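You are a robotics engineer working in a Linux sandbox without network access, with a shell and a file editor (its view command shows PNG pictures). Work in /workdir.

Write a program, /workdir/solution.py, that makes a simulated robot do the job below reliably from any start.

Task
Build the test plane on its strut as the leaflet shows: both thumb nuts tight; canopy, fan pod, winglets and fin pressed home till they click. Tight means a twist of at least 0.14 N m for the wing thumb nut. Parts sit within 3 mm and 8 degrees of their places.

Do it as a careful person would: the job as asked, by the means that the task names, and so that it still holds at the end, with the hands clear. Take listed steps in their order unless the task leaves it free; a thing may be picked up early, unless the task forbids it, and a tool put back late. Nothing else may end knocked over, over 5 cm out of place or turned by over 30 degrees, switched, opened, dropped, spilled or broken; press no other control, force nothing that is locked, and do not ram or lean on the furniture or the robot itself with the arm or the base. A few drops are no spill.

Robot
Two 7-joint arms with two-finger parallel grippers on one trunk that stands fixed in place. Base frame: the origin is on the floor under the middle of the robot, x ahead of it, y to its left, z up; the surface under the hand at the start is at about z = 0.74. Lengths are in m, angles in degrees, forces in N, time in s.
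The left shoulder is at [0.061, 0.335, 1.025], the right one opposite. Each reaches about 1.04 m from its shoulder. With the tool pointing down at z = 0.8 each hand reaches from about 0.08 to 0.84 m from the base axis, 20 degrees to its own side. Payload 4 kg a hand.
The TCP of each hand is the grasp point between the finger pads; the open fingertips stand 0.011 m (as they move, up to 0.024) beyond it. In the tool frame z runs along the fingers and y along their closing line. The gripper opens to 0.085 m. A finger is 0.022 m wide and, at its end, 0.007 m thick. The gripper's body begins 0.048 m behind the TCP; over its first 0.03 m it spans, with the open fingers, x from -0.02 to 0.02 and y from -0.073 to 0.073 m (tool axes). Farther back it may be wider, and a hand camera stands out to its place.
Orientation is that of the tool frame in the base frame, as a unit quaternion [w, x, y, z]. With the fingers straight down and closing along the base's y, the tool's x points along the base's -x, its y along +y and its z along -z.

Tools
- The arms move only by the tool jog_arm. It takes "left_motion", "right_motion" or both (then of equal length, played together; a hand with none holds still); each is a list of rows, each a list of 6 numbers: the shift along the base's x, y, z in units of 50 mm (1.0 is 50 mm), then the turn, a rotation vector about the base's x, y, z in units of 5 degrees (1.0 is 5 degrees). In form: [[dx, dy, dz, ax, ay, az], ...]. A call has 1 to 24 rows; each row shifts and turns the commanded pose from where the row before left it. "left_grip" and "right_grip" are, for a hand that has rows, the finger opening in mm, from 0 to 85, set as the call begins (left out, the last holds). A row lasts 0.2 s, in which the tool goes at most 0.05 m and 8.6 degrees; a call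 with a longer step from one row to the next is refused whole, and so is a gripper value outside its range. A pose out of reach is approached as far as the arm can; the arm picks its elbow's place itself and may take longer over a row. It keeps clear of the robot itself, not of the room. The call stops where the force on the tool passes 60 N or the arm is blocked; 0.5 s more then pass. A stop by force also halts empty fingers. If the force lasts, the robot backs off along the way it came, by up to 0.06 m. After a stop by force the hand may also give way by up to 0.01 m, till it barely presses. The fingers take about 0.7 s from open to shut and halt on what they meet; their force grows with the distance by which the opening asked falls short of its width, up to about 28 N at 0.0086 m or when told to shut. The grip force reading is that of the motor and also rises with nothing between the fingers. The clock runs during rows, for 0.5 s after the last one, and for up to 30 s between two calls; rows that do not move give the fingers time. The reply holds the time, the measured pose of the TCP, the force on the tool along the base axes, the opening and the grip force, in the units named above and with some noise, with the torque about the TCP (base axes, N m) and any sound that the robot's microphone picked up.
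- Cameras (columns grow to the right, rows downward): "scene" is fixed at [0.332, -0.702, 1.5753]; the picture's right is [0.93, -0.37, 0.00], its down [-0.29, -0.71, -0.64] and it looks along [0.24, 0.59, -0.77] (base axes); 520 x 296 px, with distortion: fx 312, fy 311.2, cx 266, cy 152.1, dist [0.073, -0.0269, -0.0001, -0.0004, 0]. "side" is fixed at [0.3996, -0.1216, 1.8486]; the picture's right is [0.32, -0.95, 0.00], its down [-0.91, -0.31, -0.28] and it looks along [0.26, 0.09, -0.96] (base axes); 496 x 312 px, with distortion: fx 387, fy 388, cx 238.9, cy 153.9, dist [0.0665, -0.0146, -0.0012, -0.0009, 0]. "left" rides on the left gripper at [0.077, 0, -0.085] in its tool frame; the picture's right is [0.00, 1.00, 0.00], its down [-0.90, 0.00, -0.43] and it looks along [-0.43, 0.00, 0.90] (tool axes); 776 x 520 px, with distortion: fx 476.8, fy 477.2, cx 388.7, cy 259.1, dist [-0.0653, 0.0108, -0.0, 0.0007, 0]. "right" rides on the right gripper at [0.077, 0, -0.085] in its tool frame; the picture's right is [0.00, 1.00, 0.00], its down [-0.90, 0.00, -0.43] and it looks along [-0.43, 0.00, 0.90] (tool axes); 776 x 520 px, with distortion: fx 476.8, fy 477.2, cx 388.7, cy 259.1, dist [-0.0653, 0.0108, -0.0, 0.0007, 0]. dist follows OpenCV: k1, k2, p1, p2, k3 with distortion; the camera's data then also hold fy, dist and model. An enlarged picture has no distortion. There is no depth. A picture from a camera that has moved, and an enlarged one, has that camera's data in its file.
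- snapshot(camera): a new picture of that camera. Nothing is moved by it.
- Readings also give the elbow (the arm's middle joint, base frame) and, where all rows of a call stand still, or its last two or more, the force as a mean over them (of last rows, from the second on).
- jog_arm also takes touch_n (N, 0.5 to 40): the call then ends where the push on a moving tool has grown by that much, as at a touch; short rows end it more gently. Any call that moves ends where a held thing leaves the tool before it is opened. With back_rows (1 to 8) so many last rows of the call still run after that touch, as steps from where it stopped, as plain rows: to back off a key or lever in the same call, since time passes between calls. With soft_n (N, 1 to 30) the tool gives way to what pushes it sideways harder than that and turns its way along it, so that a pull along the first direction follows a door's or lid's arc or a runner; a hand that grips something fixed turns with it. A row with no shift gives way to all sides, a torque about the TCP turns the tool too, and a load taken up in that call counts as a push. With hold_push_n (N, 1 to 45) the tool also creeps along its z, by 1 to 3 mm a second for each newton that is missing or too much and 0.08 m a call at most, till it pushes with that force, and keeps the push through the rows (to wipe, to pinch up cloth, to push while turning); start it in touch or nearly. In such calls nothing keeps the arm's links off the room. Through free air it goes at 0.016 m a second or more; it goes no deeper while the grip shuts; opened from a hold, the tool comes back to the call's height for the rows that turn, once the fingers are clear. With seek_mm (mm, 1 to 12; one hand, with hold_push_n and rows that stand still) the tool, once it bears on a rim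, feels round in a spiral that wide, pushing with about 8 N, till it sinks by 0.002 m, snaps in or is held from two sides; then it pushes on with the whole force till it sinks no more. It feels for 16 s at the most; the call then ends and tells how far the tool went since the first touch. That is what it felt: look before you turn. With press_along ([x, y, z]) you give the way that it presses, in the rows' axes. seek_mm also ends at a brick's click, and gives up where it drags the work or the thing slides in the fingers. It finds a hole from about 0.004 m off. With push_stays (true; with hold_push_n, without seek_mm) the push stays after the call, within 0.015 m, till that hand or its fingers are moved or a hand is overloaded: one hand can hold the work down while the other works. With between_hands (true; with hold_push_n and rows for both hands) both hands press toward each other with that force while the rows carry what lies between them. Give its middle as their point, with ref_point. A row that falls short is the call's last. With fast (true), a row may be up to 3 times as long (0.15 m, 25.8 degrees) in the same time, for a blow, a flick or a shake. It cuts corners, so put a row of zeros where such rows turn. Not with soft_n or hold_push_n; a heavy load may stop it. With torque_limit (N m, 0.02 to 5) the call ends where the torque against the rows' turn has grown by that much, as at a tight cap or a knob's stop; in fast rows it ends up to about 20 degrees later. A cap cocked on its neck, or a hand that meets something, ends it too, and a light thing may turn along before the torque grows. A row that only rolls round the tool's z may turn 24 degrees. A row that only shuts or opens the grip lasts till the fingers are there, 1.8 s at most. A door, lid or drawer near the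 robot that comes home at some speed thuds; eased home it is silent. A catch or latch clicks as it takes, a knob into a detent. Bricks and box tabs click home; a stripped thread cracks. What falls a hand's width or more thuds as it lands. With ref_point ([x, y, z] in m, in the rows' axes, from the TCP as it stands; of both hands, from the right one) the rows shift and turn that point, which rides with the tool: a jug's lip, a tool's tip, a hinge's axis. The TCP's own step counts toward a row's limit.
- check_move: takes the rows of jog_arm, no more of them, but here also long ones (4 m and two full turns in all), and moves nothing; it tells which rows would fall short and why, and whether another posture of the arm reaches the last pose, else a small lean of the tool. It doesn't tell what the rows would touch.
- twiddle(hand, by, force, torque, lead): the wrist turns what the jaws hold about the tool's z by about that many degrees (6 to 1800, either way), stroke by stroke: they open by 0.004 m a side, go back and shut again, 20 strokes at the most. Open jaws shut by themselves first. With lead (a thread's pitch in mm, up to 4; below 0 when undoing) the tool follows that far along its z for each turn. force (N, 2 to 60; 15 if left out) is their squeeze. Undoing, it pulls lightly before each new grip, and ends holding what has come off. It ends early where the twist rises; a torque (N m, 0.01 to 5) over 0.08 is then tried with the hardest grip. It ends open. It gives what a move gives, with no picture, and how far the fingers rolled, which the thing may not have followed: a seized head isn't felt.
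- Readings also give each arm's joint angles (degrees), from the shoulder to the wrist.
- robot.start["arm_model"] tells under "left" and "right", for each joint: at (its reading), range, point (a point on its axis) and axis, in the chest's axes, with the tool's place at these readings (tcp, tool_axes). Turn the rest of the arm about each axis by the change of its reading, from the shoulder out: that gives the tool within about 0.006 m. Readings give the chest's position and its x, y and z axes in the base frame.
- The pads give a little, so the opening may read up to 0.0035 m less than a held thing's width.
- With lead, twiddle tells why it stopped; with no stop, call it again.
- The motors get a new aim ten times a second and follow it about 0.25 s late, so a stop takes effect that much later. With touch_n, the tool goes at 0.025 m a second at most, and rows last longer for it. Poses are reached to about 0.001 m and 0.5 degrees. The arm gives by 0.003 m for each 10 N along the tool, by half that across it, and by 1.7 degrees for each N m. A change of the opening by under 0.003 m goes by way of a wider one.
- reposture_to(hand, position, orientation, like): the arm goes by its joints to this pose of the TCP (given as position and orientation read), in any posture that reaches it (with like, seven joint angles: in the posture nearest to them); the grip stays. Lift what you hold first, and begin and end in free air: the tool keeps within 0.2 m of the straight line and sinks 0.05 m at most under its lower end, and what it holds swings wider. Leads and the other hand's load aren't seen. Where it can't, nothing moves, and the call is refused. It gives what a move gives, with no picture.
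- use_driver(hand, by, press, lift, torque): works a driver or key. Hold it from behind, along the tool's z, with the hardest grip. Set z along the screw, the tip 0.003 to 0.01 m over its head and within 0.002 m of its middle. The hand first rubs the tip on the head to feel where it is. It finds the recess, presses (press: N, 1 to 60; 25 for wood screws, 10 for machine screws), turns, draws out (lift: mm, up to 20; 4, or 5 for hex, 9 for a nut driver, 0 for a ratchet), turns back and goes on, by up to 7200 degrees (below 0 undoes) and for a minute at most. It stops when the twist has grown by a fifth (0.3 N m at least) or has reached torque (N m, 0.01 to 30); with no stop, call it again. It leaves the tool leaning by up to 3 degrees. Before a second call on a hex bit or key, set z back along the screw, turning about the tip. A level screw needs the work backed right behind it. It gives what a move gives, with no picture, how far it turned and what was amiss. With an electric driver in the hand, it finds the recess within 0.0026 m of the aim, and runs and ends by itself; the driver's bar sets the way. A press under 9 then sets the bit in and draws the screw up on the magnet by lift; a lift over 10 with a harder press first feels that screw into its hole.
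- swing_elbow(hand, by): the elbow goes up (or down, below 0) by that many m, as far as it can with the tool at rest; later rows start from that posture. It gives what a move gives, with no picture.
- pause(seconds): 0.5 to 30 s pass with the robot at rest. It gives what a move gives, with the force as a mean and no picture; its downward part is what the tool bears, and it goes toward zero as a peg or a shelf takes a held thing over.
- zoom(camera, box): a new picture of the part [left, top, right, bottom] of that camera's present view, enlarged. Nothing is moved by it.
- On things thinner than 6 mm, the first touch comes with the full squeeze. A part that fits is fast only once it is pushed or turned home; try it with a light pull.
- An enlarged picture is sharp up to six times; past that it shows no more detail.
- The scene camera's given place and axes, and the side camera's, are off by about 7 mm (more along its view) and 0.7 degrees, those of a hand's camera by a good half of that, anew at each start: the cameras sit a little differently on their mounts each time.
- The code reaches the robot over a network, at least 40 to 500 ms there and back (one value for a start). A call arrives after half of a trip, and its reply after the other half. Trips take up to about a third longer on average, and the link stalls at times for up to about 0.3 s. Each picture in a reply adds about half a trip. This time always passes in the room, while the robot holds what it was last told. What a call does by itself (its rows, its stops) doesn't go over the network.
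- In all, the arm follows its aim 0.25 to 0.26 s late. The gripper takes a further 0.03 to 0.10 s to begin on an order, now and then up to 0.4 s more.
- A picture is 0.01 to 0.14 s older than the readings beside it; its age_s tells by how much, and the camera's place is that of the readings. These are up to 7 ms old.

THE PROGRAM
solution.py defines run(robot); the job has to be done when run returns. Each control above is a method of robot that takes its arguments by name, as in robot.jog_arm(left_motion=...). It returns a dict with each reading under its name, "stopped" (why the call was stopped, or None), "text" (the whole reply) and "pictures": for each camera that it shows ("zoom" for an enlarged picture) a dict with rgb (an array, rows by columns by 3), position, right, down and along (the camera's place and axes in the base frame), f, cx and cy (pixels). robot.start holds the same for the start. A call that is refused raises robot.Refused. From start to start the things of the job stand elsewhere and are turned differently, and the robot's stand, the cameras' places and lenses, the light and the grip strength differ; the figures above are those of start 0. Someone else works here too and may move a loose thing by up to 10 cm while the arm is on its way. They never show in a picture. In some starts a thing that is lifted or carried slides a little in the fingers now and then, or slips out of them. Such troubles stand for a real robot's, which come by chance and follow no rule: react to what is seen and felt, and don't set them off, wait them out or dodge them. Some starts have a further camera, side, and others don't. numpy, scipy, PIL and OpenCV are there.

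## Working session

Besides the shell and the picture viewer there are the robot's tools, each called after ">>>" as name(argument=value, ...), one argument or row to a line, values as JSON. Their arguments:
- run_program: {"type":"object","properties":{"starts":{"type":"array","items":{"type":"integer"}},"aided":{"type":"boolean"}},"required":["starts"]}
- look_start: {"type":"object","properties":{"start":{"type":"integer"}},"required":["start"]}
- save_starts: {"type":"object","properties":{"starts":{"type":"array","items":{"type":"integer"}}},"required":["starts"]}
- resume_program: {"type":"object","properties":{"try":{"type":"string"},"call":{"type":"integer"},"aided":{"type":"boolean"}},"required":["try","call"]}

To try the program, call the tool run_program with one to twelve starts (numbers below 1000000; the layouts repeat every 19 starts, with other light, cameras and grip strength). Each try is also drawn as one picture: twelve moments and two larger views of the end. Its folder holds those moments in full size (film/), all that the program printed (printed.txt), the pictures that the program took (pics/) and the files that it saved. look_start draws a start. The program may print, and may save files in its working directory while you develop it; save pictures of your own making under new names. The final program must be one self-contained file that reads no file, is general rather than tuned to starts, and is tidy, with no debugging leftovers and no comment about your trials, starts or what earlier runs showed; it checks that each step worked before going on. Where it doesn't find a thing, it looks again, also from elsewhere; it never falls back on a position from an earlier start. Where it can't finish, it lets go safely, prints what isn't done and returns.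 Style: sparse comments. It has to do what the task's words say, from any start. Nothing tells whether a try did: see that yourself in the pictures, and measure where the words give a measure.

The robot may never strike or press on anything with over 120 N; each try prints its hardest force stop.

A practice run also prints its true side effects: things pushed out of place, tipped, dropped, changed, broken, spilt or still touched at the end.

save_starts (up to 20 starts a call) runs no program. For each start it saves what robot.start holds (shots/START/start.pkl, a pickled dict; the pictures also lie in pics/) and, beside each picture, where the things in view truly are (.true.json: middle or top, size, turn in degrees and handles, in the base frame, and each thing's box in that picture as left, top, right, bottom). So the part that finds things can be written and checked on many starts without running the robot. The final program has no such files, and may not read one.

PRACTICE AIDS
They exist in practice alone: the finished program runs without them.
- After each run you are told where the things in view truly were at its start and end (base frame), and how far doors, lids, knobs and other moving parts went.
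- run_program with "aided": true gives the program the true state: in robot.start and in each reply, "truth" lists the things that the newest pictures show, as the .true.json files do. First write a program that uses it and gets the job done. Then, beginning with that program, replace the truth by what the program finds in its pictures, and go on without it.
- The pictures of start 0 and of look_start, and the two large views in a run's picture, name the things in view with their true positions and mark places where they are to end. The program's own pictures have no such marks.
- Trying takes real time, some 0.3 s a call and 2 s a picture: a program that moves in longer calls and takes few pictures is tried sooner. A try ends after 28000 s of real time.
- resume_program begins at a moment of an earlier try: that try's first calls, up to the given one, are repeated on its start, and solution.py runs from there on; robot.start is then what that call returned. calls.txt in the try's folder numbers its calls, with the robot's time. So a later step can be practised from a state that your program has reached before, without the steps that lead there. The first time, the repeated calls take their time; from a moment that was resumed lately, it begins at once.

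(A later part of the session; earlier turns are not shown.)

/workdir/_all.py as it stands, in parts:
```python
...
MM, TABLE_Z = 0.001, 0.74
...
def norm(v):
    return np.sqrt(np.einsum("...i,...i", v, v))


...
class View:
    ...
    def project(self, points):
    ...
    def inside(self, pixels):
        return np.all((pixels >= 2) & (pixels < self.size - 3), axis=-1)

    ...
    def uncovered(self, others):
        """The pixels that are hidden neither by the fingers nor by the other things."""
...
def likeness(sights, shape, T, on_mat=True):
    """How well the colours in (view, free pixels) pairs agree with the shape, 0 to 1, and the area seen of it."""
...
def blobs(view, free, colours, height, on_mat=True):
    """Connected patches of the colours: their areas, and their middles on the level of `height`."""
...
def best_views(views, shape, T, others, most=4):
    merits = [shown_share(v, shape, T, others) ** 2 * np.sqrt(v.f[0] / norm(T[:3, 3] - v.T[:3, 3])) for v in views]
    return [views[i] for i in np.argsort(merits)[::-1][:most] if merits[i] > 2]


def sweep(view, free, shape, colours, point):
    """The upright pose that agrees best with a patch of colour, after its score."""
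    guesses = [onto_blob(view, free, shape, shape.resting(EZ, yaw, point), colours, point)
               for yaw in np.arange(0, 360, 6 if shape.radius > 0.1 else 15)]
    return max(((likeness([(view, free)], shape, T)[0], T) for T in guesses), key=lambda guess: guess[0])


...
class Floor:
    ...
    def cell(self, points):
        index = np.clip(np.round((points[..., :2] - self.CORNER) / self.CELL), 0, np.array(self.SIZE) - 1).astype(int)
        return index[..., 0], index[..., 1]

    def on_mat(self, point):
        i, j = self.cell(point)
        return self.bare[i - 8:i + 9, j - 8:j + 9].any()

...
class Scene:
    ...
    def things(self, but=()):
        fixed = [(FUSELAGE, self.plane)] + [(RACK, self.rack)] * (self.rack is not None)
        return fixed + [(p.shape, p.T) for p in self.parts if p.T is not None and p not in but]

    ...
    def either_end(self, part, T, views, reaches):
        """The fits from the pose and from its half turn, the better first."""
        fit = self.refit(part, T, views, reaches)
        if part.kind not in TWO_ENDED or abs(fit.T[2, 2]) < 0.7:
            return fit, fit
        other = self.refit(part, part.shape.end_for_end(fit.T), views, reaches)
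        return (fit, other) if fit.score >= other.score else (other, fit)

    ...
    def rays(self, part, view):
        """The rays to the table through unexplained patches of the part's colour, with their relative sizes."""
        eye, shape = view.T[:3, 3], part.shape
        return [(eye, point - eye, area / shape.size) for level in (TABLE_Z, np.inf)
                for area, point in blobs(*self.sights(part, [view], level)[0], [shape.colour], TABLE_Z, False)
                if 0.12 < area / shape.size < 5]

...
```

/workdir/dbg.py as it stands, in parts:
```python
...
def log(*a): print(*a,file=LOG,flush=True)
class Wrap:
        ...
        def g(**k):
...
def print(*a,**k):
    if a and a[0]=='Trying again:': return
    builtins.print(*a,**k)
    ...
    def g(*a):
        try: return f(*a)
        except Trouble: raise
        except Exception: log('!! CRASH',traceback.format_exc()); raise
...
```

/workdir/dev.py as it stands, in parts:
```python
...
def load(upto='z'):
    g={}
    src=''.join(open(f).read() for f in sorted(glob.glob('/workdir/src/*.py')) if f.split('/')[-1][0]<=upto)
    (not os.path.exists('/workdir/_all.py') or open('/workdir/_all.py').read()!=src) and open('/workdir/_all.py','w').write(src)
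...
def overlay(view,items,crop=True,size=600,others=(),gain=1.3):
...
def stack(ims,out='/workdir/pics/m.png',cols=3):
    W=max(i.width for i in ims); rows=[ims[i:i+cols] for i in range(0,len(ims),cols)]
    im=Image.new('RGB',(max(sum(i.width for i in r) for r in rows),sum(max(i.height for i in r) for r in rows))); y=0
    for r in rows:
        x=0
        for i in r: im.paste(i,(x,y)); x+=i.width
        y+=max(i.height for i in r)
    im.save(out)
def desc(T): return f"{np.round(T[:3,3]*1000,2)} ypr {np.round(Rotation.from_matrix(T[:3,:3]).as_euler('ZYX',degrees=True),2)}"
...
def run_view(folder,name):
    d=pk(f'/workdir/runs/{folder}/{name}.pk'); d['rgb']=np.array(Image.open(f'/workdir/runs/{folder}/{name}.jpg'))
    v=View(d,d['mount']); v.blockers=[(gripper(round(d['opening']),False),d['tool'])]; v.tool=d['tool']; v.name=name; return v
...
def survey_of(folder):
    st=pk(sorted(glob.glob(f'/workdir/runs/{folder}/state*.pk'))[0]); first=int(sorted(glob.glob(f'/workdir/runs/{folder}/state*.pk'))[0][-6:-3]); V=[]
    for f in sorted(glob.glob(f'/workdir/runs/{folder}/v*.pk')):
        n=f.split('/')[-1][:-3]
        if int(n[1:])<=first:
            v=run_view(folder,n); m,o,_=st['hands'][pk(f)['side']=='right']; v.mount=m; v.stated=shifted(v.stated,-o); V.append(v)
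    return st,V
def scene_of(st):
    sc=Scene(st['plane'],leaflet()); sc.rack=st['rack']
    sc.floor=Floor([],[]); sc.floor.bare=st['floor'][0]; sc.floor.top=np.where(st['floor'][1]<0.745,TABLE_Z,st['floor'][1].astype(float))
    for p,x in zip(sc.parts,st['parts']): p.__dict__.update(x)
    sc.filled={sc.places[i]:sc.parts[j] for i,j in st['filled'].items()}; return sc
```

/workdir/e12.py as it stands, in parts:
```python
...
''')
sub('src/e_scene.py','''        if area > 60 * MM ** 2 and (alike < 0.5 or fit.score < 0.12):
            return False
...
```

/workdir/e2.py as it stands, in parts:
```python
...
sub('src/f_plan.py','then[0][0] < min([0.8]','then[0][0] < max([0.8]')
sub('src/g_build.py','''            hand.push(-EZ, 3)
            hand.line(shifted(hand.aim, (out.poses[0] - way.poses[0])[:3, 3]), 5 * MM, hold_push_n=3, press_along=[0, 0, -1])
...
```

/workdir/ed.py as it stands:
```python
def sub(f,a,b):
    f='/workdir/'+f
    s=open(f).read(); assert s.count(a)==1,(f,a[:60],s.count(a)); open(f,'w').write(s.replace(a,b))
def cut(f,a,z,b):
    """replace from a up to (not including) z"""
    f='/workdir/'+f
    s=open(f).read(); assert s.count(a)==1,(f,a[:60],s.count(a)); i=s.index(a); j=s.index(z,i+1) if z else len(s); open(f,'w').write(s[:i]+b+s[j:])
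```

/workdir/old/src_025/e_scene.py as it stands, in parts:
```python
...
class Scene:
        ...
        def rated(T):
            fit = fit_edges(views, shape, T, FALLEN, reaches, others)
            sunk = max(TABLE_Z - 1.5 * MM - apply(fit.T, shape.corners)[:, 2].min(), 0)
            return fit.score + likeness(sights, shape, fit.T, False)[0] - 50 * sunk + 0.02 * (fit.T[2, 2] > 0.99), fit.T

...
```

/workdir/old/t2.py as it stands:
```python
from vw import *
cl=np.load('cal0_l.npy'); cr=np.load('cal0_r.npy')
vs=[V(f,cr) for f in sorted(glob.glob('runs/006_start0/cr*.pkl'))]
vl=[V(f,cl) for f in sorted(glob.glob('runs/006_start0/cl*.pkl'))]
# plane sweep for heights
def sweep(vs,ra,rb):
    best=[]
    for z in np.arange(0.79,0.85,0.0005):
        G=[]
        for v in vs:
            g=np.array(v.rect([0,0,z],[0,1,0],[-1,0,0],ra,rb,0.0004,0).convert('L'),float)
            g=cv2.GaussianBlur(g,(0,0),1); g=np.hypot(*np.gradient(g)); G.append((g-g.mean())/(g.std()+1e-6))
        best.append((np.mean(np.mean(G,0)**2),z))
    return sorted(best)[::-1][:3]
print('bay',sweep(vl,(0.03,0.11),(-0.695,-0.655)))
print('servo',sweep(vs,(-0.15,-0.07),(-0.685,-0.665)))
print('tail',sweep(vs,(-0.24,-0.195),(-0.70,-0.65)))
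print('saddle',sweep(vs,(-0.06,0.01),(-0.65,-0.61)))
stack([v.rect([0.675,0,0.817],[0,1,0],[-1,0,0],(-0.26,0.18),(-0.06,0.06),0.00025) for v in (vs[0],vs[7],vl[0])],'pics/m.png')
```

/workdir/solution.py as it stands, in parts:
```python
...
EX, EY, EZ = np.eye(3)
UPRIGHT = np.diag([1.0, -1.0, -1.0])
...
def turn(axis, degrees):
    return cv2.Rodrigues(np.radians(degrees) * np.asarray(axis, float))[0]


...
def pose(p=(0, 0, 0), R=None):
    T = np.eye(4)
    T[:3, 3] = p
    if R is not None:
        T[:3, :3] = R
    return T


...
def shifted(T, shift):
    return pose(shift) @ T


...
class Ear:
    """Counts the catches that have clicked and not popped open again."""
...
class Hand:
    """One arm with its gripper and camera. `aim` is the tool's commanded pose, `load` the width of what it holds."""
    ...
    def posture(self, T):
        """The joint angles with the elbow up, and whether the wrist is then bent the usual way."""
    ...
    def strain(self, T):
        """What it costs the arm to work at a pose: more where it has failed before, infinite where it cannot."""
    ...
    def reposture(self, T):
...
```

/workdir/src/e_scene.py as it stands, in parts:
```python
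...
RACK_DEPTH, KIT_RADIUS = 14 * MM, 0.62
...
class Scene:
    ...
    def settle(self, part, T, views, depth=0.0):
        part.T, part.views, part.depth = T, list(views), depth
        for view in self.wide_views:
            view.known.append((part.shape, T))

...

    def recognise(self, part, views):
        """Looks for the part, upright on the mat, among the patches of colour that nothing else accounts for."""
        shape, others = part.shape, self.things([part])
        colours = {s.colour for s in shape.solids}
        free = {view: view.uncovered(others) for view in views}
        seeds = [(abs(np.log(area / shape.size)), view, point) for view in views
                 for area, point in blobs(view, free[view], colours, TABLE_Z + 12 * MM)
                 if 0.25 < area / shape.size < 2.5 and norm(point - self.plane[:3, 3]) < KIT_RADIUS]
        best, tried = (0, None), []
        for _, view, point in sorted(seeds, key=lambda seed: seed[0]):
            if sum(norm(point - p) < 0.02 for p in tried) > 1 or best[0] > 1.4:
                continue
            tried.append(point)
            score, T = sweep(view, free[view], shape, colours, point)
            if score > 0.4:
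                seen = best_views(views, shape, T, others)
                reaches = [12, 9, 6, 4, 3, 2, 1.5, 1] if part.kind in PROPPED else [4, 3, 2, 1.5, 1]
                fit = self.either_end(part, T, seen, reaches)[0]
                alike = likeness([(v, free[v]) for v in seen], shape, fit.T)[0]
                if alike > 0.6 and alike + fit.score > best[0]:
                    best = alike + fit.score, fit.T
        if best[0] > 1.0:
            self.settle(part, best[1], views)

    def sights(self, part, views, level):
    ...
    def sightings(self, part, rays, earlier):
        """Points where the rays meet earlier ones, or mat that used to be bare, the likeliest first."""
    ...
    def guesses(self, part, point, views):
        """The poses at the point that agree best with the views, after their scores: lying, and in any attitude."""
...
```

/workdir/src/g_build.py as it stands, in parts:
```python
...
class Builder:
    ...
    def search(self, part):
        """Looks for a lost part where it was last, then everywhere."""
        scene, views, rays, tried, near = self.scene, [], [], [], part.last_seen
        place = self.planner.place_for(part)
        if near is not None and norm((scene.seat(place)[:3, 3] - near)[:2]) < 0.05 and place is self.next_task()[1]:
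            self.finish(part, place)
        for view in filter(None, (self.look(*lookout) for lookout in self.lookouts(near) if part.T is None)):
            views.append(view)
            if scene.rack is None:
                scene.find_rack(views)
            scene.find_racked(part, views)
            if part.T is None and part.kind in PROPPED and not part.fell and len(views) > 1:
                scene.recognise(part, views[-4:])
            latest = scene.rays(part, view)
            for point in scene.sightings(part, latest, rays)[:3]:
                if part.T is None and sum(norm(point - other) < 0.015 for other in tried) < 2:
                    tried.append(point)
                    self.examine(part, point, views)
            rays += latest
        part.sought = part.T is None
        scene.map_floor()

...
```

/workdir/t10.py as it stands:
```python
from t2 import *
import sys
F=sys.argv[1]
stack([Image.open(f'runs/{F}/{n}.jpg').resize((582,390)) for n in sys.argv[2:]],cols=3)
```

```bash
cd /workdir && python3 t10.py 045_start118 v002 v004 v008 v010 v012 v046 v048 v051 v053 v159 v163 v166; sed -n 63,92p runs/045_start118/log.txt | cut -c1-220;  sed -n 228,300p runs/045_start118/log.txt | cut -c1-220
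```

```text
-- state 40
#41 t101 jog_ l motion=15 -> [ 300.5  328.6 1054. ] tilt0 F [-0.3, 0.1, -0.2] w85.1 J [ 9. -2.]
#42 t103 jog_ r motion=6 grip=85.0 -> [ 417.3 -540.7 1051.7] tilt20 F [-0.2, 0.2, 0.2] w85.2 J [31. 50.]
#43 t105 repo r  -> [ 416.  -540.5 1052.4] tilt20 F [-0.5, 0.4, -0.8] w85.2 J [ 6. 48.]
#44 picture v044 wide
  sightings servo 6 0 [] true ([0.483, -0.239, 0.755], 88.0, 0)
#45 t108 jog_ r motion=5 grip=85.0 -> [ 495.9 -382.2 1052.9] tilt20 F [0.0, -0.1, 0.6] w85.2 J [-6. 10.]
#46 picture v046 wide
  sightings servo 5 6 [[690.0, -49.0, 748.0]] true ([0.483, -0.239, 0.755], 88.0, 0)
  guesses [690. -49. 748.] [[0.0, 0.0], [0.0, 0.0]] 0.2s
#47 t111 jog_ r motion=7 grip=85.0 -> [ 766.7 -411.8 1052.1] tilt20 F [-0.6, -0.1, 0.6] w85.2 J [-8.  5.]
#48 picture v048 wide
  sightings servo 29 11 [] true ([0.483, -0.239, 0.755], 88.0, 0)
#49 t116 jog_ r motion=11 -> [ 299.3 -330.8 1055. ] tilt0 F [0.3, 0.2, -0.4] w85.2 J [-10.   3.]
#50 t120 jog_ l motion=12 grip=85.0 -> [ 767.9  160.  1053.1] tilt20 F [0.9, 0.7, 0.2] w85.1 J [  6. -14.]
#51 picture v051 wide
  sightings servo 18 40 [[841.0, 478.0, 748.0], [811.0, -134.0, 796.0], [811.0, -148.0, 779.0], [816.0, -161.0, 763.0]] true ([0.483, -0.239, 0.755], 88.0, 0)
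  guesses [841. 478. 748.] [[0.5, 0.49], [0.66, 0.65]] 0.7s
  guesses [ 811. -134.  796.] [[], [0.31, 0.29]] 1.1s
  guesses [ 811. -148.  779.] [[], [0.32, 0.31]] 0.9s
#52 t126 jog_ l motion=7 grip=85.0 -> [ 477.5  179.6 1052.4] tilt20 F [0.7, -0.5, 0.2] w85.1 J [  5. -30.]
#53 picture v053 wide
  sightings servo 8 58 [[665.0, 245.0, 749.0], [585.0, 245.0, 749.0], [632.0, 228.0, 836.0], [597.0, -112.0, 785.0]] true ([0.483, -0.239, 0.755], 88.0, 0)
  guesses [665. 245. 749.] [[0.62, 0.61], [0.65, 0.63]] 1.2s
#54 t131 jog_ l motion=12 grip=85.0 -> [665.6 267.8 970.5] tilt5 F [-0.2, -0.9, 0.2] w85.1 J [ 20. -85.]
#55 t133 repo l  -> [665.9 267.7 971. ] tilt5 F [0.1, 0.4, 0.0] w85.1 J [  3. -92.]
#56 t135 jog_ l motion=5 -> [665.  268.1 865. ] tilt5 F [-0.3, -0.2, 0.1] w85.1 J [  1. -91.]
#57 picture v057 zoom
#58 t141 jog_ l motion=24 grip=85.0 -> [665.7 227.8 970.9] tilt5 F [0.0, -0.6, 0.2] w85.1 J [-25.  46.]
#59 t143 jog_ l motion=3 grip=85.0 -> [664.7 221.2 970.3] tilt5 F [0.4, -0.6, -0.2] w85.1 J [-29.  67.]
#151 picture v151 wide
  sightings servo 5 185 [[627.0, -110.0, 751.0], [625.0, -202.0, 819.0], [685.0, -168.0, 845.0], [565.0, -178.0, 748.0]] true ([0.483, -0.239, 0.755], 88.0, 0)
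  guesses [ 627. -110.  751.] [[0.82, 0.81], [0.77, 0.76]] 1.1s
  guesses [ 685. -168.  845.] [[], [0.27, 0.26]] 1.5s
#152 t392 jog_ r motion=8 grip=85.0 -> [670.5 -41.5 970. ] tilt10 F [0.4, -0.1, -0.2] w85.2 J [ -6. -21.]
#153 t394 jog_ r motion=3 -> [669.2 -40.  925.8] tilt10 F [-0.9, -0.9, -0.8] w85.2 J [ -6. -21.]
#154 picture v154 wide
  sightings servo 11 190 [[665.0, 245.0, 747.0], [584.0, 246.0, 746.0], [614.0, 189.0, 796.0], [625.0, -167.0, 820.0]] true ([0.483, -0.239, 0.755], 88.0, 0)
  guesses [614. 189. 796.] [[], [0.37, 0.36]] 1.5s
#155 t400 jog_ r motion=16 grip=85.0 -> [ 350.5 -559.9  993.5] tilt20 F [-0.4, -0.4, 0.1] w85.2 J [13. 66.]
#156 picture v156 wide
  sightings servo 0 201 [] true ([0.483, -0.239, 0.755], 88.0, 0)
#157 t403 jog_ r motion=7 grip=85.0 -> [ 349.  -257.9  993.6] tilt20 F [-1.1, -0.7, -0.7] w85.2 J [-37.  -8.]
#158 t406 repo r  -> [ 350.5 -260.3  992.8] tilt20 F [-0.5, -0.1, 0.1] w85.2 J [ -2. -26.]
#159 picture v159 wide
  sightings servo 0 201 [] true ([0.483, -0.239, 0.755], 88.0, 0)
#160 t408 jog_ r motion=3 -> [ 300.1 -329.5 1054.9] tilt0 F [0.4, 0.9, -0.5] w85.2 J [12. -3.]
#161 t411 jog_ l motion=7 grip=85.0 -> [351.5  41.  994.3] tilt20 F [0.0, -0.4, 0.0] w85.1 J [-19. -74.]
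#162 t413 repo l  -> [351.2  39.7 993. ] tilt20 F [0.2, 0.5, 0.4] w85.1 J [ -4. -71.]
#163 picture v163 wide
  sightings servo 0 201 [] true ([0.483, -0.239, 0.755], 88.0, 0)
#164 t416 jog_ l motion=6 grip=85.0 -> [351.  289.6 993.1] tilt20 F [-0.6, -0.2, -0.2] w85.1 J [ 22. -27.]
#165 t418 repo l  -> [351.  289.4 992.7] tilt20 F [1.1, 0.3, -0.7] w85.1 J [ -0. -16.]
#166 picture v166 wide
  sightings servo 2 201 [[427.0, 480.0, 748.0]] true ([0.483, -0.239, 0.755], 88.0, 0)
  guesses [427. 480. 748.] [[0.49, 0.48], [0.61, 0.58]] 1.0s
#167 t421 jog_ l motion=3 -> [ 300.2  329.7 1054.6] tilt1 F [0.3, -0.4, 0.7] w85.1 J [ 9. -2.]
#168 t424 jog_ r motion=14 grip=85.0 -> [ 847.9 -543.6  981.7] tilt34 F [0.6, -0.3, 1.7] w85.2 J [16. 30.]
#169 picture v169 wide
  sightings servo 2 203 [] true ([0.483, -0.239, 0.755], 88.0, 0)
#170 t427 jog_ r motion=7 grip=85.0 -> [ 867.6 -265.3  987.6] tilt30 F [0.1, -1.0, 0.1] w85.2 J [24.  2.]
#171 t429 repo r  -> [ 866.5 -264.6  987.8] tilt30 F [0.2, 0.2, -0.2] w85.2 J [-0. -6.]
#172 picture v172 wide
  sightings servo 30 205 [[941.0, -375.0, 748.0], [900.0, -406.0, 748.0], [803.0, -250.0, 783.0], [814.0, -254.0, 832.0]] true ([0.483, -0.239, 0.755], 88.0, 0)
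  guesses [ 941. -375.  748.] [[0.25, 0.24], [0.25, 0.25]] 1.4s
  guesses [ 900. -406.  748.] [[0.3, 0.29], [0.3, 0.29]] 1.4s
  guesses [ 803. -250.  783.] [[], [0.29, 0.29]] 1.5s
#173 t437 jog_ r motion=14 -> [ 300.2 -329.9 1053.8] tilt0 F [0.0, -1.0, 0.0] w85.2 J [-1.  0.]
#174 t441 jog_ l motion=15 grip=85.0 -> [850.3  59.4 982.1] tilt34 F [0.8, -1.6, 1.8] w85.1 J [  7. -24.]
#175 picture v175 wide
  sightings servo 24 235 [] true ([0.483, -0.239, 0.755], 88.0, 0)
#176 t444 jog_ l motion=6 grip=85.0 -> [867.6 290.  986.8] tilt30 F [0.0, 0.4, 0.8] w85.1 J [ 1. -3.]
#177 picture v177 wide
  sightings servo 2 259 [] true ([0.483, -0.239, 0.755], 88.0, 0)
== MOVE nose weight right mount w22 sqTrue tilt 0/0 cost 0.2 from [ 445.9 -179.3  740. ] [55.2  0.   0. ] to [625.3  16.7 815.5] [90.  0. -0.]
#178 t450 jog_ l motion=14 -> [ 301.3  329.5 1054. ] tilt0 F [-0.4, 1.1, 0.2] w85.1 J [0. 0.]
#179 t453 jog_ r motion=7 grip=36.0 -> [ 446.  -180.9  970.8] tilt0 F [-0.4, 0.9, 0.0] w35.5 J [-13.  29.]
#180 t456 jog_ r motion=6 -> [ 445.7 -178.8  846.9] tilt0 F [0.8, 0.4, 0.5] w35.5 J [-12.  26.]
#181 picture v181 zoom
   fit check nose weight score 0.94 n102 moved [-0.4 -0.8 -0. ] [-0.   0.   1.5]
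   alike 0.89 553
#182 t459 jog_ r touch_n=4 motion=9 -> [ 446.1 -180.3  780.8] tilt0 F [0.0, 0.1, -0.3] w35.5 J [-9. 25.]
#183 t460 jog_ r touch_n=4 motion=2 -> [ 446.5 -180.3  776.5] tilt0 F [0.4, -0.3, 0.7] w35.5 J [-9. 25.]
#184 t462 jog_ r motion=3 grip=0.0 -> [ 446.4 -180.3  776.6] tilt0 F [-0.1, 0.3, 0.1] w22.0 J [-9. 25.]
#185 t466 jog_ r motion=14 -> [625.3  16.6 971.1] tilt0 F [1.1, -0.2, -0.7] w22.0 J [-18.  54.]
#186 t468 repo r  -> [625.   16.5 970.1] tilt0 F [0.5, 0.1, -1.1] w22.0 J [-2. 58.]
#187 t469 jog_ r motion=4 -> [624.6  16.  881.6] tilt0 F [0.6, -1.3, -0.4] w22.0 J [-2. 58.]
#188 picture v188 zoom
   hold nose weight  [-0.3 -0.7  0. ] [ 0.  -0.1  0. ] true ([1.3, -0.7, 0.0], 0, 0)
   fit aligned joined score 0.79 n185 moved [-0.5  0.   0. ] [ 0. -0. -0.]
#189 t471 jog_ r touch_n=8 motion=2 -> [626.1  16.5 864.8] tilt0 F [1.0, 0.0, -0.4] w22.0 J [-1. 58.]
#190 t473 jog_ r touch_n=4 motion=6 -> [625.4  16.1 852.2] tilt0 F [-0.1, 0.3, -0.5] w22.0 J [-1. 58.]
#191 t475 jog_ r motion=1 grip=30.0 -> [625.2  16.5 851.7] tilt0 F [0.1, 0.4, 0.1] w29.8 J [-1. 58.]
#192 t477 jog_ r motion=6 -> [625.2  16.2 921.9] tilt0 F [-0.4, -0.2, 0.2] w29.8 J [-1. 58.]
#193 picture v193 zoom
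   fit aligned joined score 0.80 n212 moved [-0.1 -0.1  0. ] [-0. -0. -0.]
   fit in_place nose weight score 0.89 n66 moved [-0.3  0.2  0.4] [-0.  -0.5  0.1]
   fit in_place nose weight score 0.80 n70 moved [ 0.1  0.1 -0.3] [-0. -0.  0.]
   fit in_place nose weight score 0.50 n74 moved [ 0.   0.1 -0.1] [ 0. -0. -0.]
   fit in_place nose weight score 0.56 n78 moved [ 0.1  0.1 -0.2] [0.4 0.1 0. ]
   alike 0.57 558
== SITS nose weight [-0.3  0.2  0.4] [ 0.1 -0.5 -0. ] ([0.625, 0.017, 0.824], 90.0, 0)
== DONE nose weight
```

View /workdir/pics/m.png

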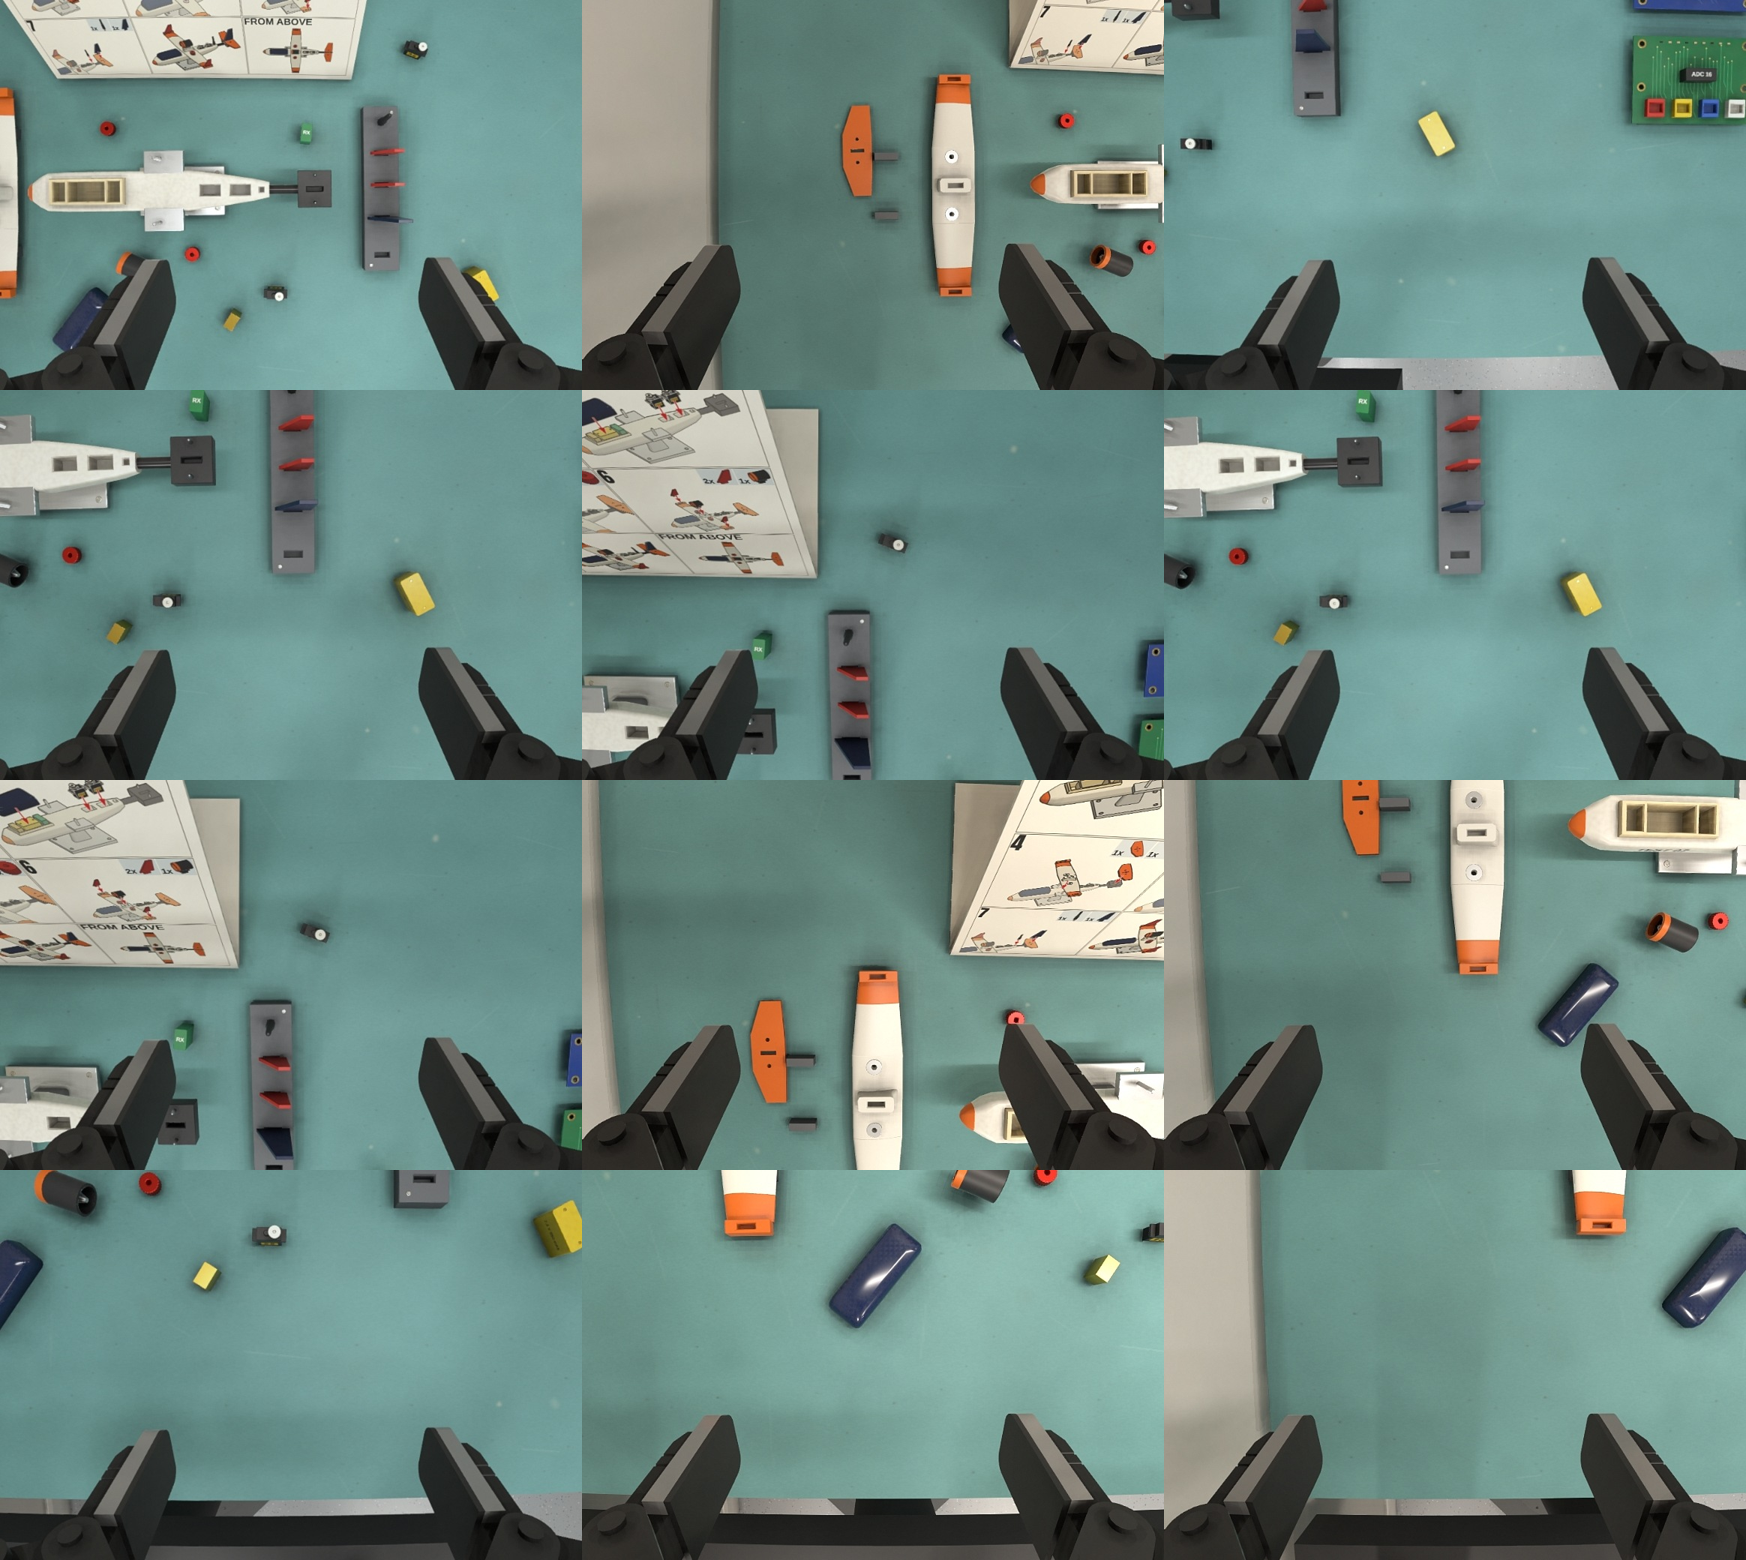

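```bash
cd /workdir && cat > t12.py <<'EOF'
from dev import *
import warnings; warnings.simplefilter('ignore')
F='045_start118'
st,V=survey_of(F); sc=scene_of(st)
part=sc.parts[6]; shape=part.shape; others=sc.things([part]); true=np.array([0.817,-0.436,0.755])
print(part.T, shape.size, shape.colour)
colours={s.colour for s in shape.solids}
free={v:v.uncovered(others) for v in V}
ims=[]
for v in V:
    for area,point in blobs(v,free[v],colours,TABLE_Z+12*MM):
        if 0.25<area/shape.size<2.5:
            score,T=sweep(v,free[v],shape,colours,point)
            txt=''
            if score>0.3:
                seen=best_views(V,shape,T,others)
                fit=sc.either_end(part,T,seen,[4,3,2,1.5,1])[0]
                alike=likeness([(w,free[w]) for w in seen],shape,fit.T)[0]
                txt=f'fit {fit.score:.2f} alike {alike:.2f} {[w.name for w in seen]} {desc(fit.T)}'
                if norm(point-true)<0.03 and len(ims)<4: ims+=[overlay(w,[(shape,fit.T)],size=300) for w in seen]
            print(v.name,np.round(point*1000),round(area/shape.size,2),round(score,2),txt)
for n in ('v012','v048','v169','v172'):
    v=run_view(F,n)
    r=sc.rays(part,v)
    for eye,way,size in r:
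        p=eye+way*(1+8*MM/way[2])
        if norm(p-true)<0.04: print(n,np.round(p*1000),size,'bare',sc.floor.bare[sc.floor.cell(p)],'on_mat',sc.floor.on_mat(p))
    c=v.project(true).astype(int)
    if v.inside(c):
        pal=np.array([[0,120,120],[255,255,255],[0,0,0],[200,170,120],[0,0,160],[0,200,0],[255,0,0],[255,128,0],[255,255,0]],np.uint8)
        ims.append(Image.fromarray(v.rgb[c[1]-35:c[1]+35,c[0]-35:c[0]+35]).resize((300,300),0)); ims.append(Image.fromarray(pal[v.colours[c[1]-35:c[1]+35,c[0]-35:c[0]+35]]).resize((300,300),0))
stack(ims,cols=4)
EOF
python3 t12.py
```

```text
None 0.0006657694112707888 dark
v002 [ 819. -439.  752.] 1.02 0.54 fit 0.37 alike 0.55 ['v012', 'v002', 'v031', 'v040'] [ 817.85 -437.27  740.14] ypr [-113.62    0.     -0.  ]
v004 [665. 246. 752.] 0.6 0.6 fit 0.27 alike 0.38 ['v028', 'v026', 'v004'] [665.68 244.89 740.05] ypr [90.3  0.   0. ]
v004 [585. 245. 752.] 0.53 0.55 fit 0.22 alike 0.38 ['v028', 'v026', 'v004', 'v014'] [584.76 244.62 739.98] ypr [-86.07  -0.     0.  ]
v004 [360. 486. 752.] 1.71 0.51 fit 0.12 alike 0.06 ['v028', 'v004'] [363.32 486.42 740.01] ypr [-174.04   -0.      0.  ]
v012 [ 818. -437.  752.] 0.6 0.77 fit 0.38 alike 0.55 ['v012', 'v002', 'v031', 'v040'] [ 817.85 -437.23  740.12] ypr [-113.81    0.      0.  ]
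v014 [585. 239. 752.] 0.54 0.67 fit 0.22 alike 0.38 ['v028', 'v026', 'v004', 'v014'] [584.73 244.62 739.96] ypr [-86.07  -0.     0.  ]
v014 [664. 227. 752.] 0.27 0.67 fit 0.20 alike 0.35 ['v026', 'v028', 'v004'] [665.72 242.67 739.94] ypr [-93.51   0.     0.  ]
v017 [792.   0. 752.] 1.56 0.03 
v017 [561. -20. 752.] 0.36 0.24 
v023 [680.   1. 752.] 1.26 0.3 fit 0.02 alike 0.00 ['v017', 'v020', 'v037', 'v004'] [662.02  -3.27 740.  ] ypr [-150.56   -0.     -0.  ]
v026 [666. 244. 752.] 0.65 0.44 fit 0.25 alike 0.37 ['v028', 'v026', 'v004'] [665.79 244.84 739.98] ypr [-91.78   0.    -0.  ]
v026 [587. 244. 752.] 0.86 0.38 fit 0.21 alike 0.12 ['v028', 'v026', 'v004', 'v014'] [589.92 242.57 739.98] ypr [61.63 -0.    0.  ]
v028 [675. -74. 752.] 0.76 0.21 
v028 [665. 244. 752.] 0.79 0.43 fit 0.19 alike 0.32 ['v028', 'v026', 'v004'] [663.22 244.08 740.02] ypr [117.36  -0.    -0.  ]
v028 [585. 244. 752.] 0.59 0.46 fit 0.22 alike 0.36 ['v028', 'v026', 'v004', 'v014'] [584.75 243.02 740.  ] ypr [-94.21   0.     0.  ]
v031 [ 823. -444.  752.] 1.74 0.66 fit 0.31 alike 0.53 ['v012', 'v002', 'v031', 'v040'] [ 821.18 -440.44  740.09] ypr [-116.06    0.      0.  ]
v037 [ 817. -430.  752.] 1.07 0.57 fit 0.41 alike 0.59 ['v012', 'v002', 'v031', 'v037'] [ 817.96 -437.16  740.28] ypr [-112.84    0.      0.  ]
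v040 [ 815. -450.  752.] 0.41 0.5 fit 0.25 alike 0.43 ['v012', 'v002', 'v031', 'v040'] [ 816.17 -440.75  739.94] ypr [-87.35   0.     0.  ]
v012 [ 820. -432.  748.] 0.3546803563887268 bare False on_mat True
v012 [ 820. -432.  748.] 0.3546803563887268 bare False on_mat True
v048 [ 820. -431.  748.] 0.33181332849565187 bare False on_mat True
v048 [ 820. -431.  748.] 0.33181332849565187 bare False on_mat True
```

View /workdir/pics/m.png

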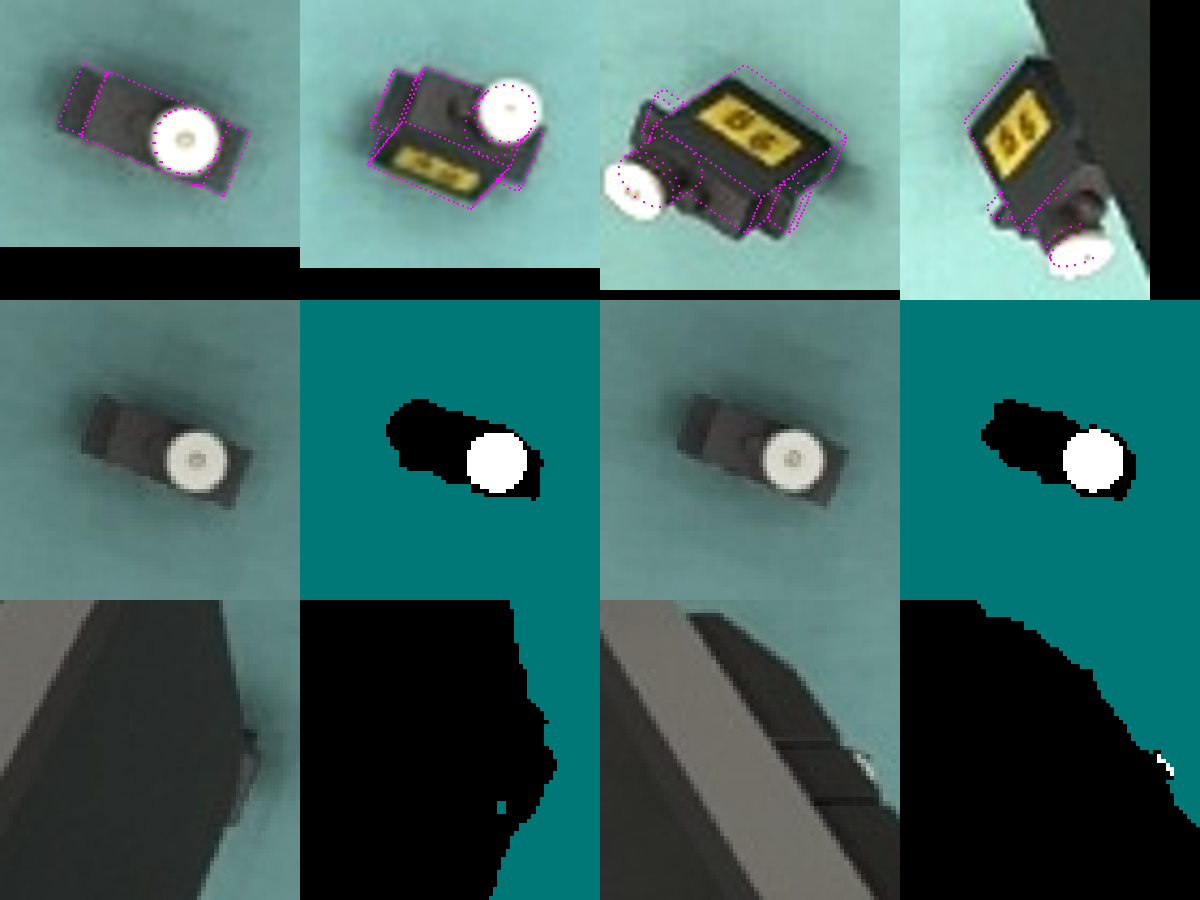

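```bash
cd /workdir && cat > e1.py <<'EOF'
from ed import *
sub('src/e_scene.py', '''    def recognise(self, part, views):
        """Looks for the part, upright on the mat, among the patches of colour that nothing else accounts for."""
        shape, others = part.shape, self.things([part])
        colours = {s.colour for s in shape.solids}
        free = {view: view.uncovered(others) for view in views}
        seeds = [(abs(np.log(area / shape.size)), view, point) for view in views
                 for area, point in blobs(view, free[view], colours, TABLE_Z + 12 * MM)
                 if 0.25 < area / shape.size < 2.5 and norm(point - self.plane[:3, 3]) < KIT_RADIUS]
        best, tried = (0, None), []
        for _, view, point in sorted(seeds, key=lambda seed: seed[0]):
''', '''    def islands(self, part, free):
        """Patches of the part's colours with mat around them, in the views' free pixels; the likeliest first."""
        shape = part.shape
        found = [(abs(np.log(area / shape.size)), view, point) for view in free
                 for area, point in blobs(view, free[view], {s.colour for s in shape.solids}, TABLE_Z + 12 * MM)
                 if 0.25 < area / shape.size < 2.5 and norm(point - self.plane[:3, 3]) < KIT_RADIUS]
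        return [island[1:] for island in sorted(found, key=lambda island: island[0])]

    def recognise(self, part, views):
        """Looks for the part, upright on the mat, among the patches of colour that nothing else accounts for."""
        shape, others = part.shape, self.things([part])
        colours = {s.colour for s in shape.solids}
        free = {view: view.uncovered(others) for view in views}
        best, tried = (0, None), []
        for view, point in self.islands(part, free):
''')
sub('src/e_scene.py', '''                if alike > 0.6 and alike + fit.score > best[0]:
                    best = alike + fit.score, fit.T
        if best[0] > 1.0:
            self.settle(part, best[1], views)
''', '''                merit = alike + fit.score
                best = max(best, (merit if alike > 0.6 else min(merit, 1), fit.T), key=lambda rated: rated[0])
        if best[0] > 1:
            self.settle(part, best[1], views)
        elif best[0] > 0.7 and part.last_seen is None:
            part.last_seen = best[1][:3, 3]
''')
sub('src/g_build.py', '''            for point in scene.sightings(part, latest, rays)[:3]:
''', '''            islands = [point for _, point in scene.islands(part, {view: view.uncovered(scene.things([part]))})]
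            for point in scene.sightings(part, latest, rays)[:3] + islands[:2]:
''')
EOF
python3 e1.py && python3 unused.py | head -3
cat > t13.py <<'EOF'
from dev import *
import warnings; warnings.simplefilter('ignore')
F='045_start118'
st,V=survey_of(F); sc=scene_of(st)
part=sc.parts[6]; part.last_seen=None
sc.recognise(part,V); print(part.T,part.last_seen)
for n in ('v044','v046','v048','v051','v053','v084','v091','v106','v109','v134','v137','v151','v154','v156','v166','v169','v172','v175','v177'):
    v=run_view(F,n); t=time.time()
    isl=[p for _,p in sc.islands(part,{v:v.uncovered(sc.things([part]))})]
    out=[]
    for p in isl[:2]:
        l,lo=sc.guesses(part,p,[v]); out.append((np.round(p*1000).tolist(),round(float(max([g[0] for g in l+lo],default=0)),2)))
    print(n,out)
EOF
python3 t13.py; grep -h "REFUSED" runs/0[34]*/log.txt | python3 -c "
import sys,re,ast
for l in sys.stdin:
    m=re.search(r'\{.*\}',l)
    if not m: print(l[:200]); continue
    try: d=eval(m.group(0),{'np':__import__('numpy')})
    except Exception as e: print(l[:100]); continue
    print(d['hand'][0],[round(x) for x in d.get('like',[])],[round(x,2) for x in d['position']],l[m.end():].strip()[:70])
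"; python3 -c "
import pickle
s=pickle.load(open('shots/0/start.pkl','rb')); print(s['arm_model']['right']['range'])"
```

```text
unused def run
Counter({110: 120, 120: 5})
['# ---------------------------------------------------------------- geometry', '# ------------------------------------------------- the kit, in mm, x forward', '# Only these marks tell the top of a brick from its bottom.', '# ---------------------------------------------------------------- the hand', '# ------------------------------------------------------------------ vision', '# Log ratios red/green and green/blue against the mat, with their spreads.', '# Glare makes yellow look as pale as wood.', '# ------------------------------------------------------------------ motion', '# ------------------------------------------------------------------- scene', "# A wide thing may rise as steeply as the leaflet does; past the mat's ends there may be a wall.", '# ---------------------------------------------------------------- planning', "# The closing direction (degrees from the part's x) and its roll, the width, the middle of the grip, and a cost.", '# By how many degrees the closing line may be rolled and turned off a pinch when a part is only shifted.', '# What may point up as a fallen part is set down on its way to standing upright, and once it has come to rest.', '# Shifting a fallen part as it lies is the last resort, but comes first off the plane or after a miss.', '# ---------------------------------------------------------------- the job', '# Looking', '# Handling', '# Held by its edges, a plate settles along their wedge and turns in its own plane.', '# A part whose attitude is in doubt is first put where it can be seen better.']
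None [ 0.81796079 -0.43716069  0.74027908]
v044 []
v046 []
v048 [([818.0, -437.0, 752.0], 0.76)]
v051 [([587.0, 245.0, 752.0], 0.78), ([666.0, 244.0, 752.0], 0.79)]
v053 [([664.0, 244.0, 752.0], 0.83), ([675.0, -71.0, 752.0], 0.11)]
v084 []
v091 [([660.0, 233.0, 752.0], 0.79)]
v106 []
v109 [([673.0, -91.0, 752.0], 0.13)]
v134 [([527.0, 118.0, 752.0], 0.82), ([726.0, 119.0, 752.0], 0.63)]
v137 [([586.0, 235.0, 752.0], 0.48)]
v151 []
v154 [([588.0, 239.0, 752.0], 0.65), ([667.0, 233.0, 752.0], 0.66)]
v156 []
v166 []
v169 []
v172 []
v175 []
v177 []
r [-1, 33, 0, 118, 104, -69, -31] [0.44, -0.06, 0.97] it found no way there; nothing moved
r [-1, 42, 0, 97, 129, -90, -34] [0.41, -0.1, 0.97] it found no way there; nothing moved
r [-24, 26, 0, 138, 92, -64, -18] [0.45, -0.2, 0.97] it found no way there; nothing moved
r [-24, 26, 0, 138, -88, 64, 162] [0.45, -0.2, 0.97] it found no way there; nothing moved
r [-21, 37, 0, 109, 121, -80, -32] [0.46, -0.2, 0.97] it found no way there; nothing moved
r [-21, 37, 0, 109, -59, 80, 148] [0.46, -0.2, 0.97] it found no way there; nothing moved
r [-15, 28, 0, 131, 113, -72, -21] [0.36, -0.13, 0.97] it found no way there; nothing moved
r [-1, 42, 0, 97, 129, -90, -34] [0.41, -0.1, 0.97] it found no way there; nothing moved
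r [-1, 42, 0, 97, -51, 90, 146] [0.41, -0.1, 0.97] it found no way there; nothing moved
r [-8, 31, 0, 125, 108, -71, -26] [0.4, -0.1, 0.97] it found no way there; nothing moved
r [-8, 31, 0, 125, -72, 71, 154] [0.4, -0.1, 0.97] it found no way there; nothing moved
r [-27, 29, 0, 128, 98, -66, -25] [0.49, -0.24, 0.97] it found no way there; nothing moved
r [-27, 29, 0, 128, -82, 66, 155] [0.49, -0.24, 0.97] it found no way there; nothing moved
l [-21, 27, 0, 134, 90, -63, -21] [0.47, 0.19, 0.97] it found no way there; nothing moved
l [14, 34, 0, 116, 91, -61, -33] [0.44, -0.05, 0.97] it found no way there; nothing moved
[[-175.0, 175.0], [-126.0, 126.0], [-175.0, 175.0], [2.0, 145.0], [-175.0, 175.0], [-117.0, 117.0], [-175.0, 175.0]]
```

```bash
cd /workdir && cat src/*.py > solution.py && cat >> solution.py <<'EOF'


def run(robot):
    import pickle
    rng = np.random.default_rng(1)
    hand = Hand(robot, "right", robot.start, Ear())
    other = Hand(robot, "left", robot.start, Ear())
    other.reposture(other.home)
    hand.reposture(hand.home)
    out = []
    while len(out) < 140:
        p = np.r_[rng.uniform(0.33, 0.62), rng.uniform(-0.5, 0.05), 0.97]
        R = turn(EZ, rng.uniform(0, 360)) @ turn(EY, rng.uniform(35, 70)) @ turn(EZ, rng.choice([0, 180, 90, -90, rng.uniform(0, 360)])) @ UPRIGHT
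        T = pose(p, R)
        low = shifted(T, -0.2 * EZ)
        if hand.strain(low) == np.inf or hand.posture(T)[1]:
            continue
        S = pose(np.r_[rng.uniform(0.4, 0.6), rng.uniform(-0.4, -0.1), 0.97], turn(EZ, rng.uniform(0, 360)) @ turn(EY, rng.uniform(0, 25)) @ turn(EZ, rng.uniform(0, 360)) @ UPRIGHT)
        if not hand.posture(S)[1] or hand.strain(S) == np.inf:
            continue
        try:
            hand.reposture(S); back = True
        except Trouble:
            back = False
            try:
                hand.reposture(shifted(hand.at, 0.15 * EZ)); hand.reposture(hand.home); hand.reposture(S)
            except Trouble as e:
                print("stuck", e)
        j0 = hand.joints.copy()
        try:
            hand.reposture(T); ok = True
        except Trouble:
            ok = False
        out.append((T, S, hand.posture(T)[0], hand.posture(low)[0], j0, ok, hand.joints.copy(), back))
    pickle.dump(out, open("repo.pk", "wb"))
    print(sum(o[5] for o in out), len(out))
EOF
```

```text
(no output)
```

>>> run_program(
  starts=[3],
  aided=true,
)

```text
start 3: the program ran to its end; ended at 2320 s after 285 calls; force stops 0; side effects: none; picture: runs/046_start3/film.png
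truly, at the start (base frame, m): nose weight middle [0.555, -0.209, 0.751], turned -5.0 degrees; flight battery middle [0.524, -0.057, 0.755], turned -173.0 degrees; receiver middle [0.458, -0.477, 0.755], turned 34.0 degrees; tail servo middle [0.556, -0.111, 0.755], turned -76.0 degrees; tail servo middle [0.516, -0.212, 0.755], turned -111.0 degrees; main wing middle [0.625, 0.255, 0.766], turned -90.0 degrees; tailplane middle [0.533, 0.373, 0.742], turned -60.0 degrees; aerial middle [0.715, -0.285, 0.776], turned -90.0 degrees; canopy middle [0.461, 0.089, 0.752], turned 19.0 degrees; fan pod middle [0.713, -0.498, 0.763], turned -30.0 degrees; tail fin middle [0.585, -0.287, 0.779], turned -90.0 degrees; wing thumb nut middle [0.516, 0.024, 0.746], turned 139.0 degrees; wing thumb nut middle [0.628, -0.381, 0.746], turned 120.0 degrees; winglet middle [0.63, -0.288, 0.77], turned -90.0 degrees; winglet middle [0.673, -0.288, 0.77], turned -90.0 degrees
truly, at the end (base frame, m): nose weight middle [0.555, -0.209, 0.751], turned -5.0 degrees; flight battery middle [0.524, -0.057, 0.755], turned -173.0 degrees; receiver middle [0.458, -0.477, 0.755], turned 34.0 degrees; tail servo middle [0.556, -0.111, 0.755], turned -76.0 degrees; tail servo middle [0.516, -0.212, 0.755], turned -111.0 degrees; main wing middle [0.625, 0.255, 0.766], turned -90.0 degrees; tailplane middle [0.533, 0.373, 0.742], turned -60.0 degrees; aerial middle [0.715, -0.285, 0.776], turned -90.0 degrees; canopy middle [0.461, 0.089, 0.752], turned 19.0 degrees; fan pod middle [0.713, -0.498, 0.763], turned -30.0 degrees; tail fin middle [0.585, -0.287, 0.779], turned -90.0 degrees; wing thumb nut middle [0.516, 0.024, 0.746], turned 139.0 degrees; wing thumb nut middle [0.628, -0.381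, 0.746], turned 120.0 degrees; winglet middle [0.63, -0.288, 0.77], turned -90.0 degrees; winglet middle [0.673, -0.288, 0.77], turned -90.0 degrees; leaflet middle [0.859, -0.107, 0.873], turned -84.0 degrees
139 140
```

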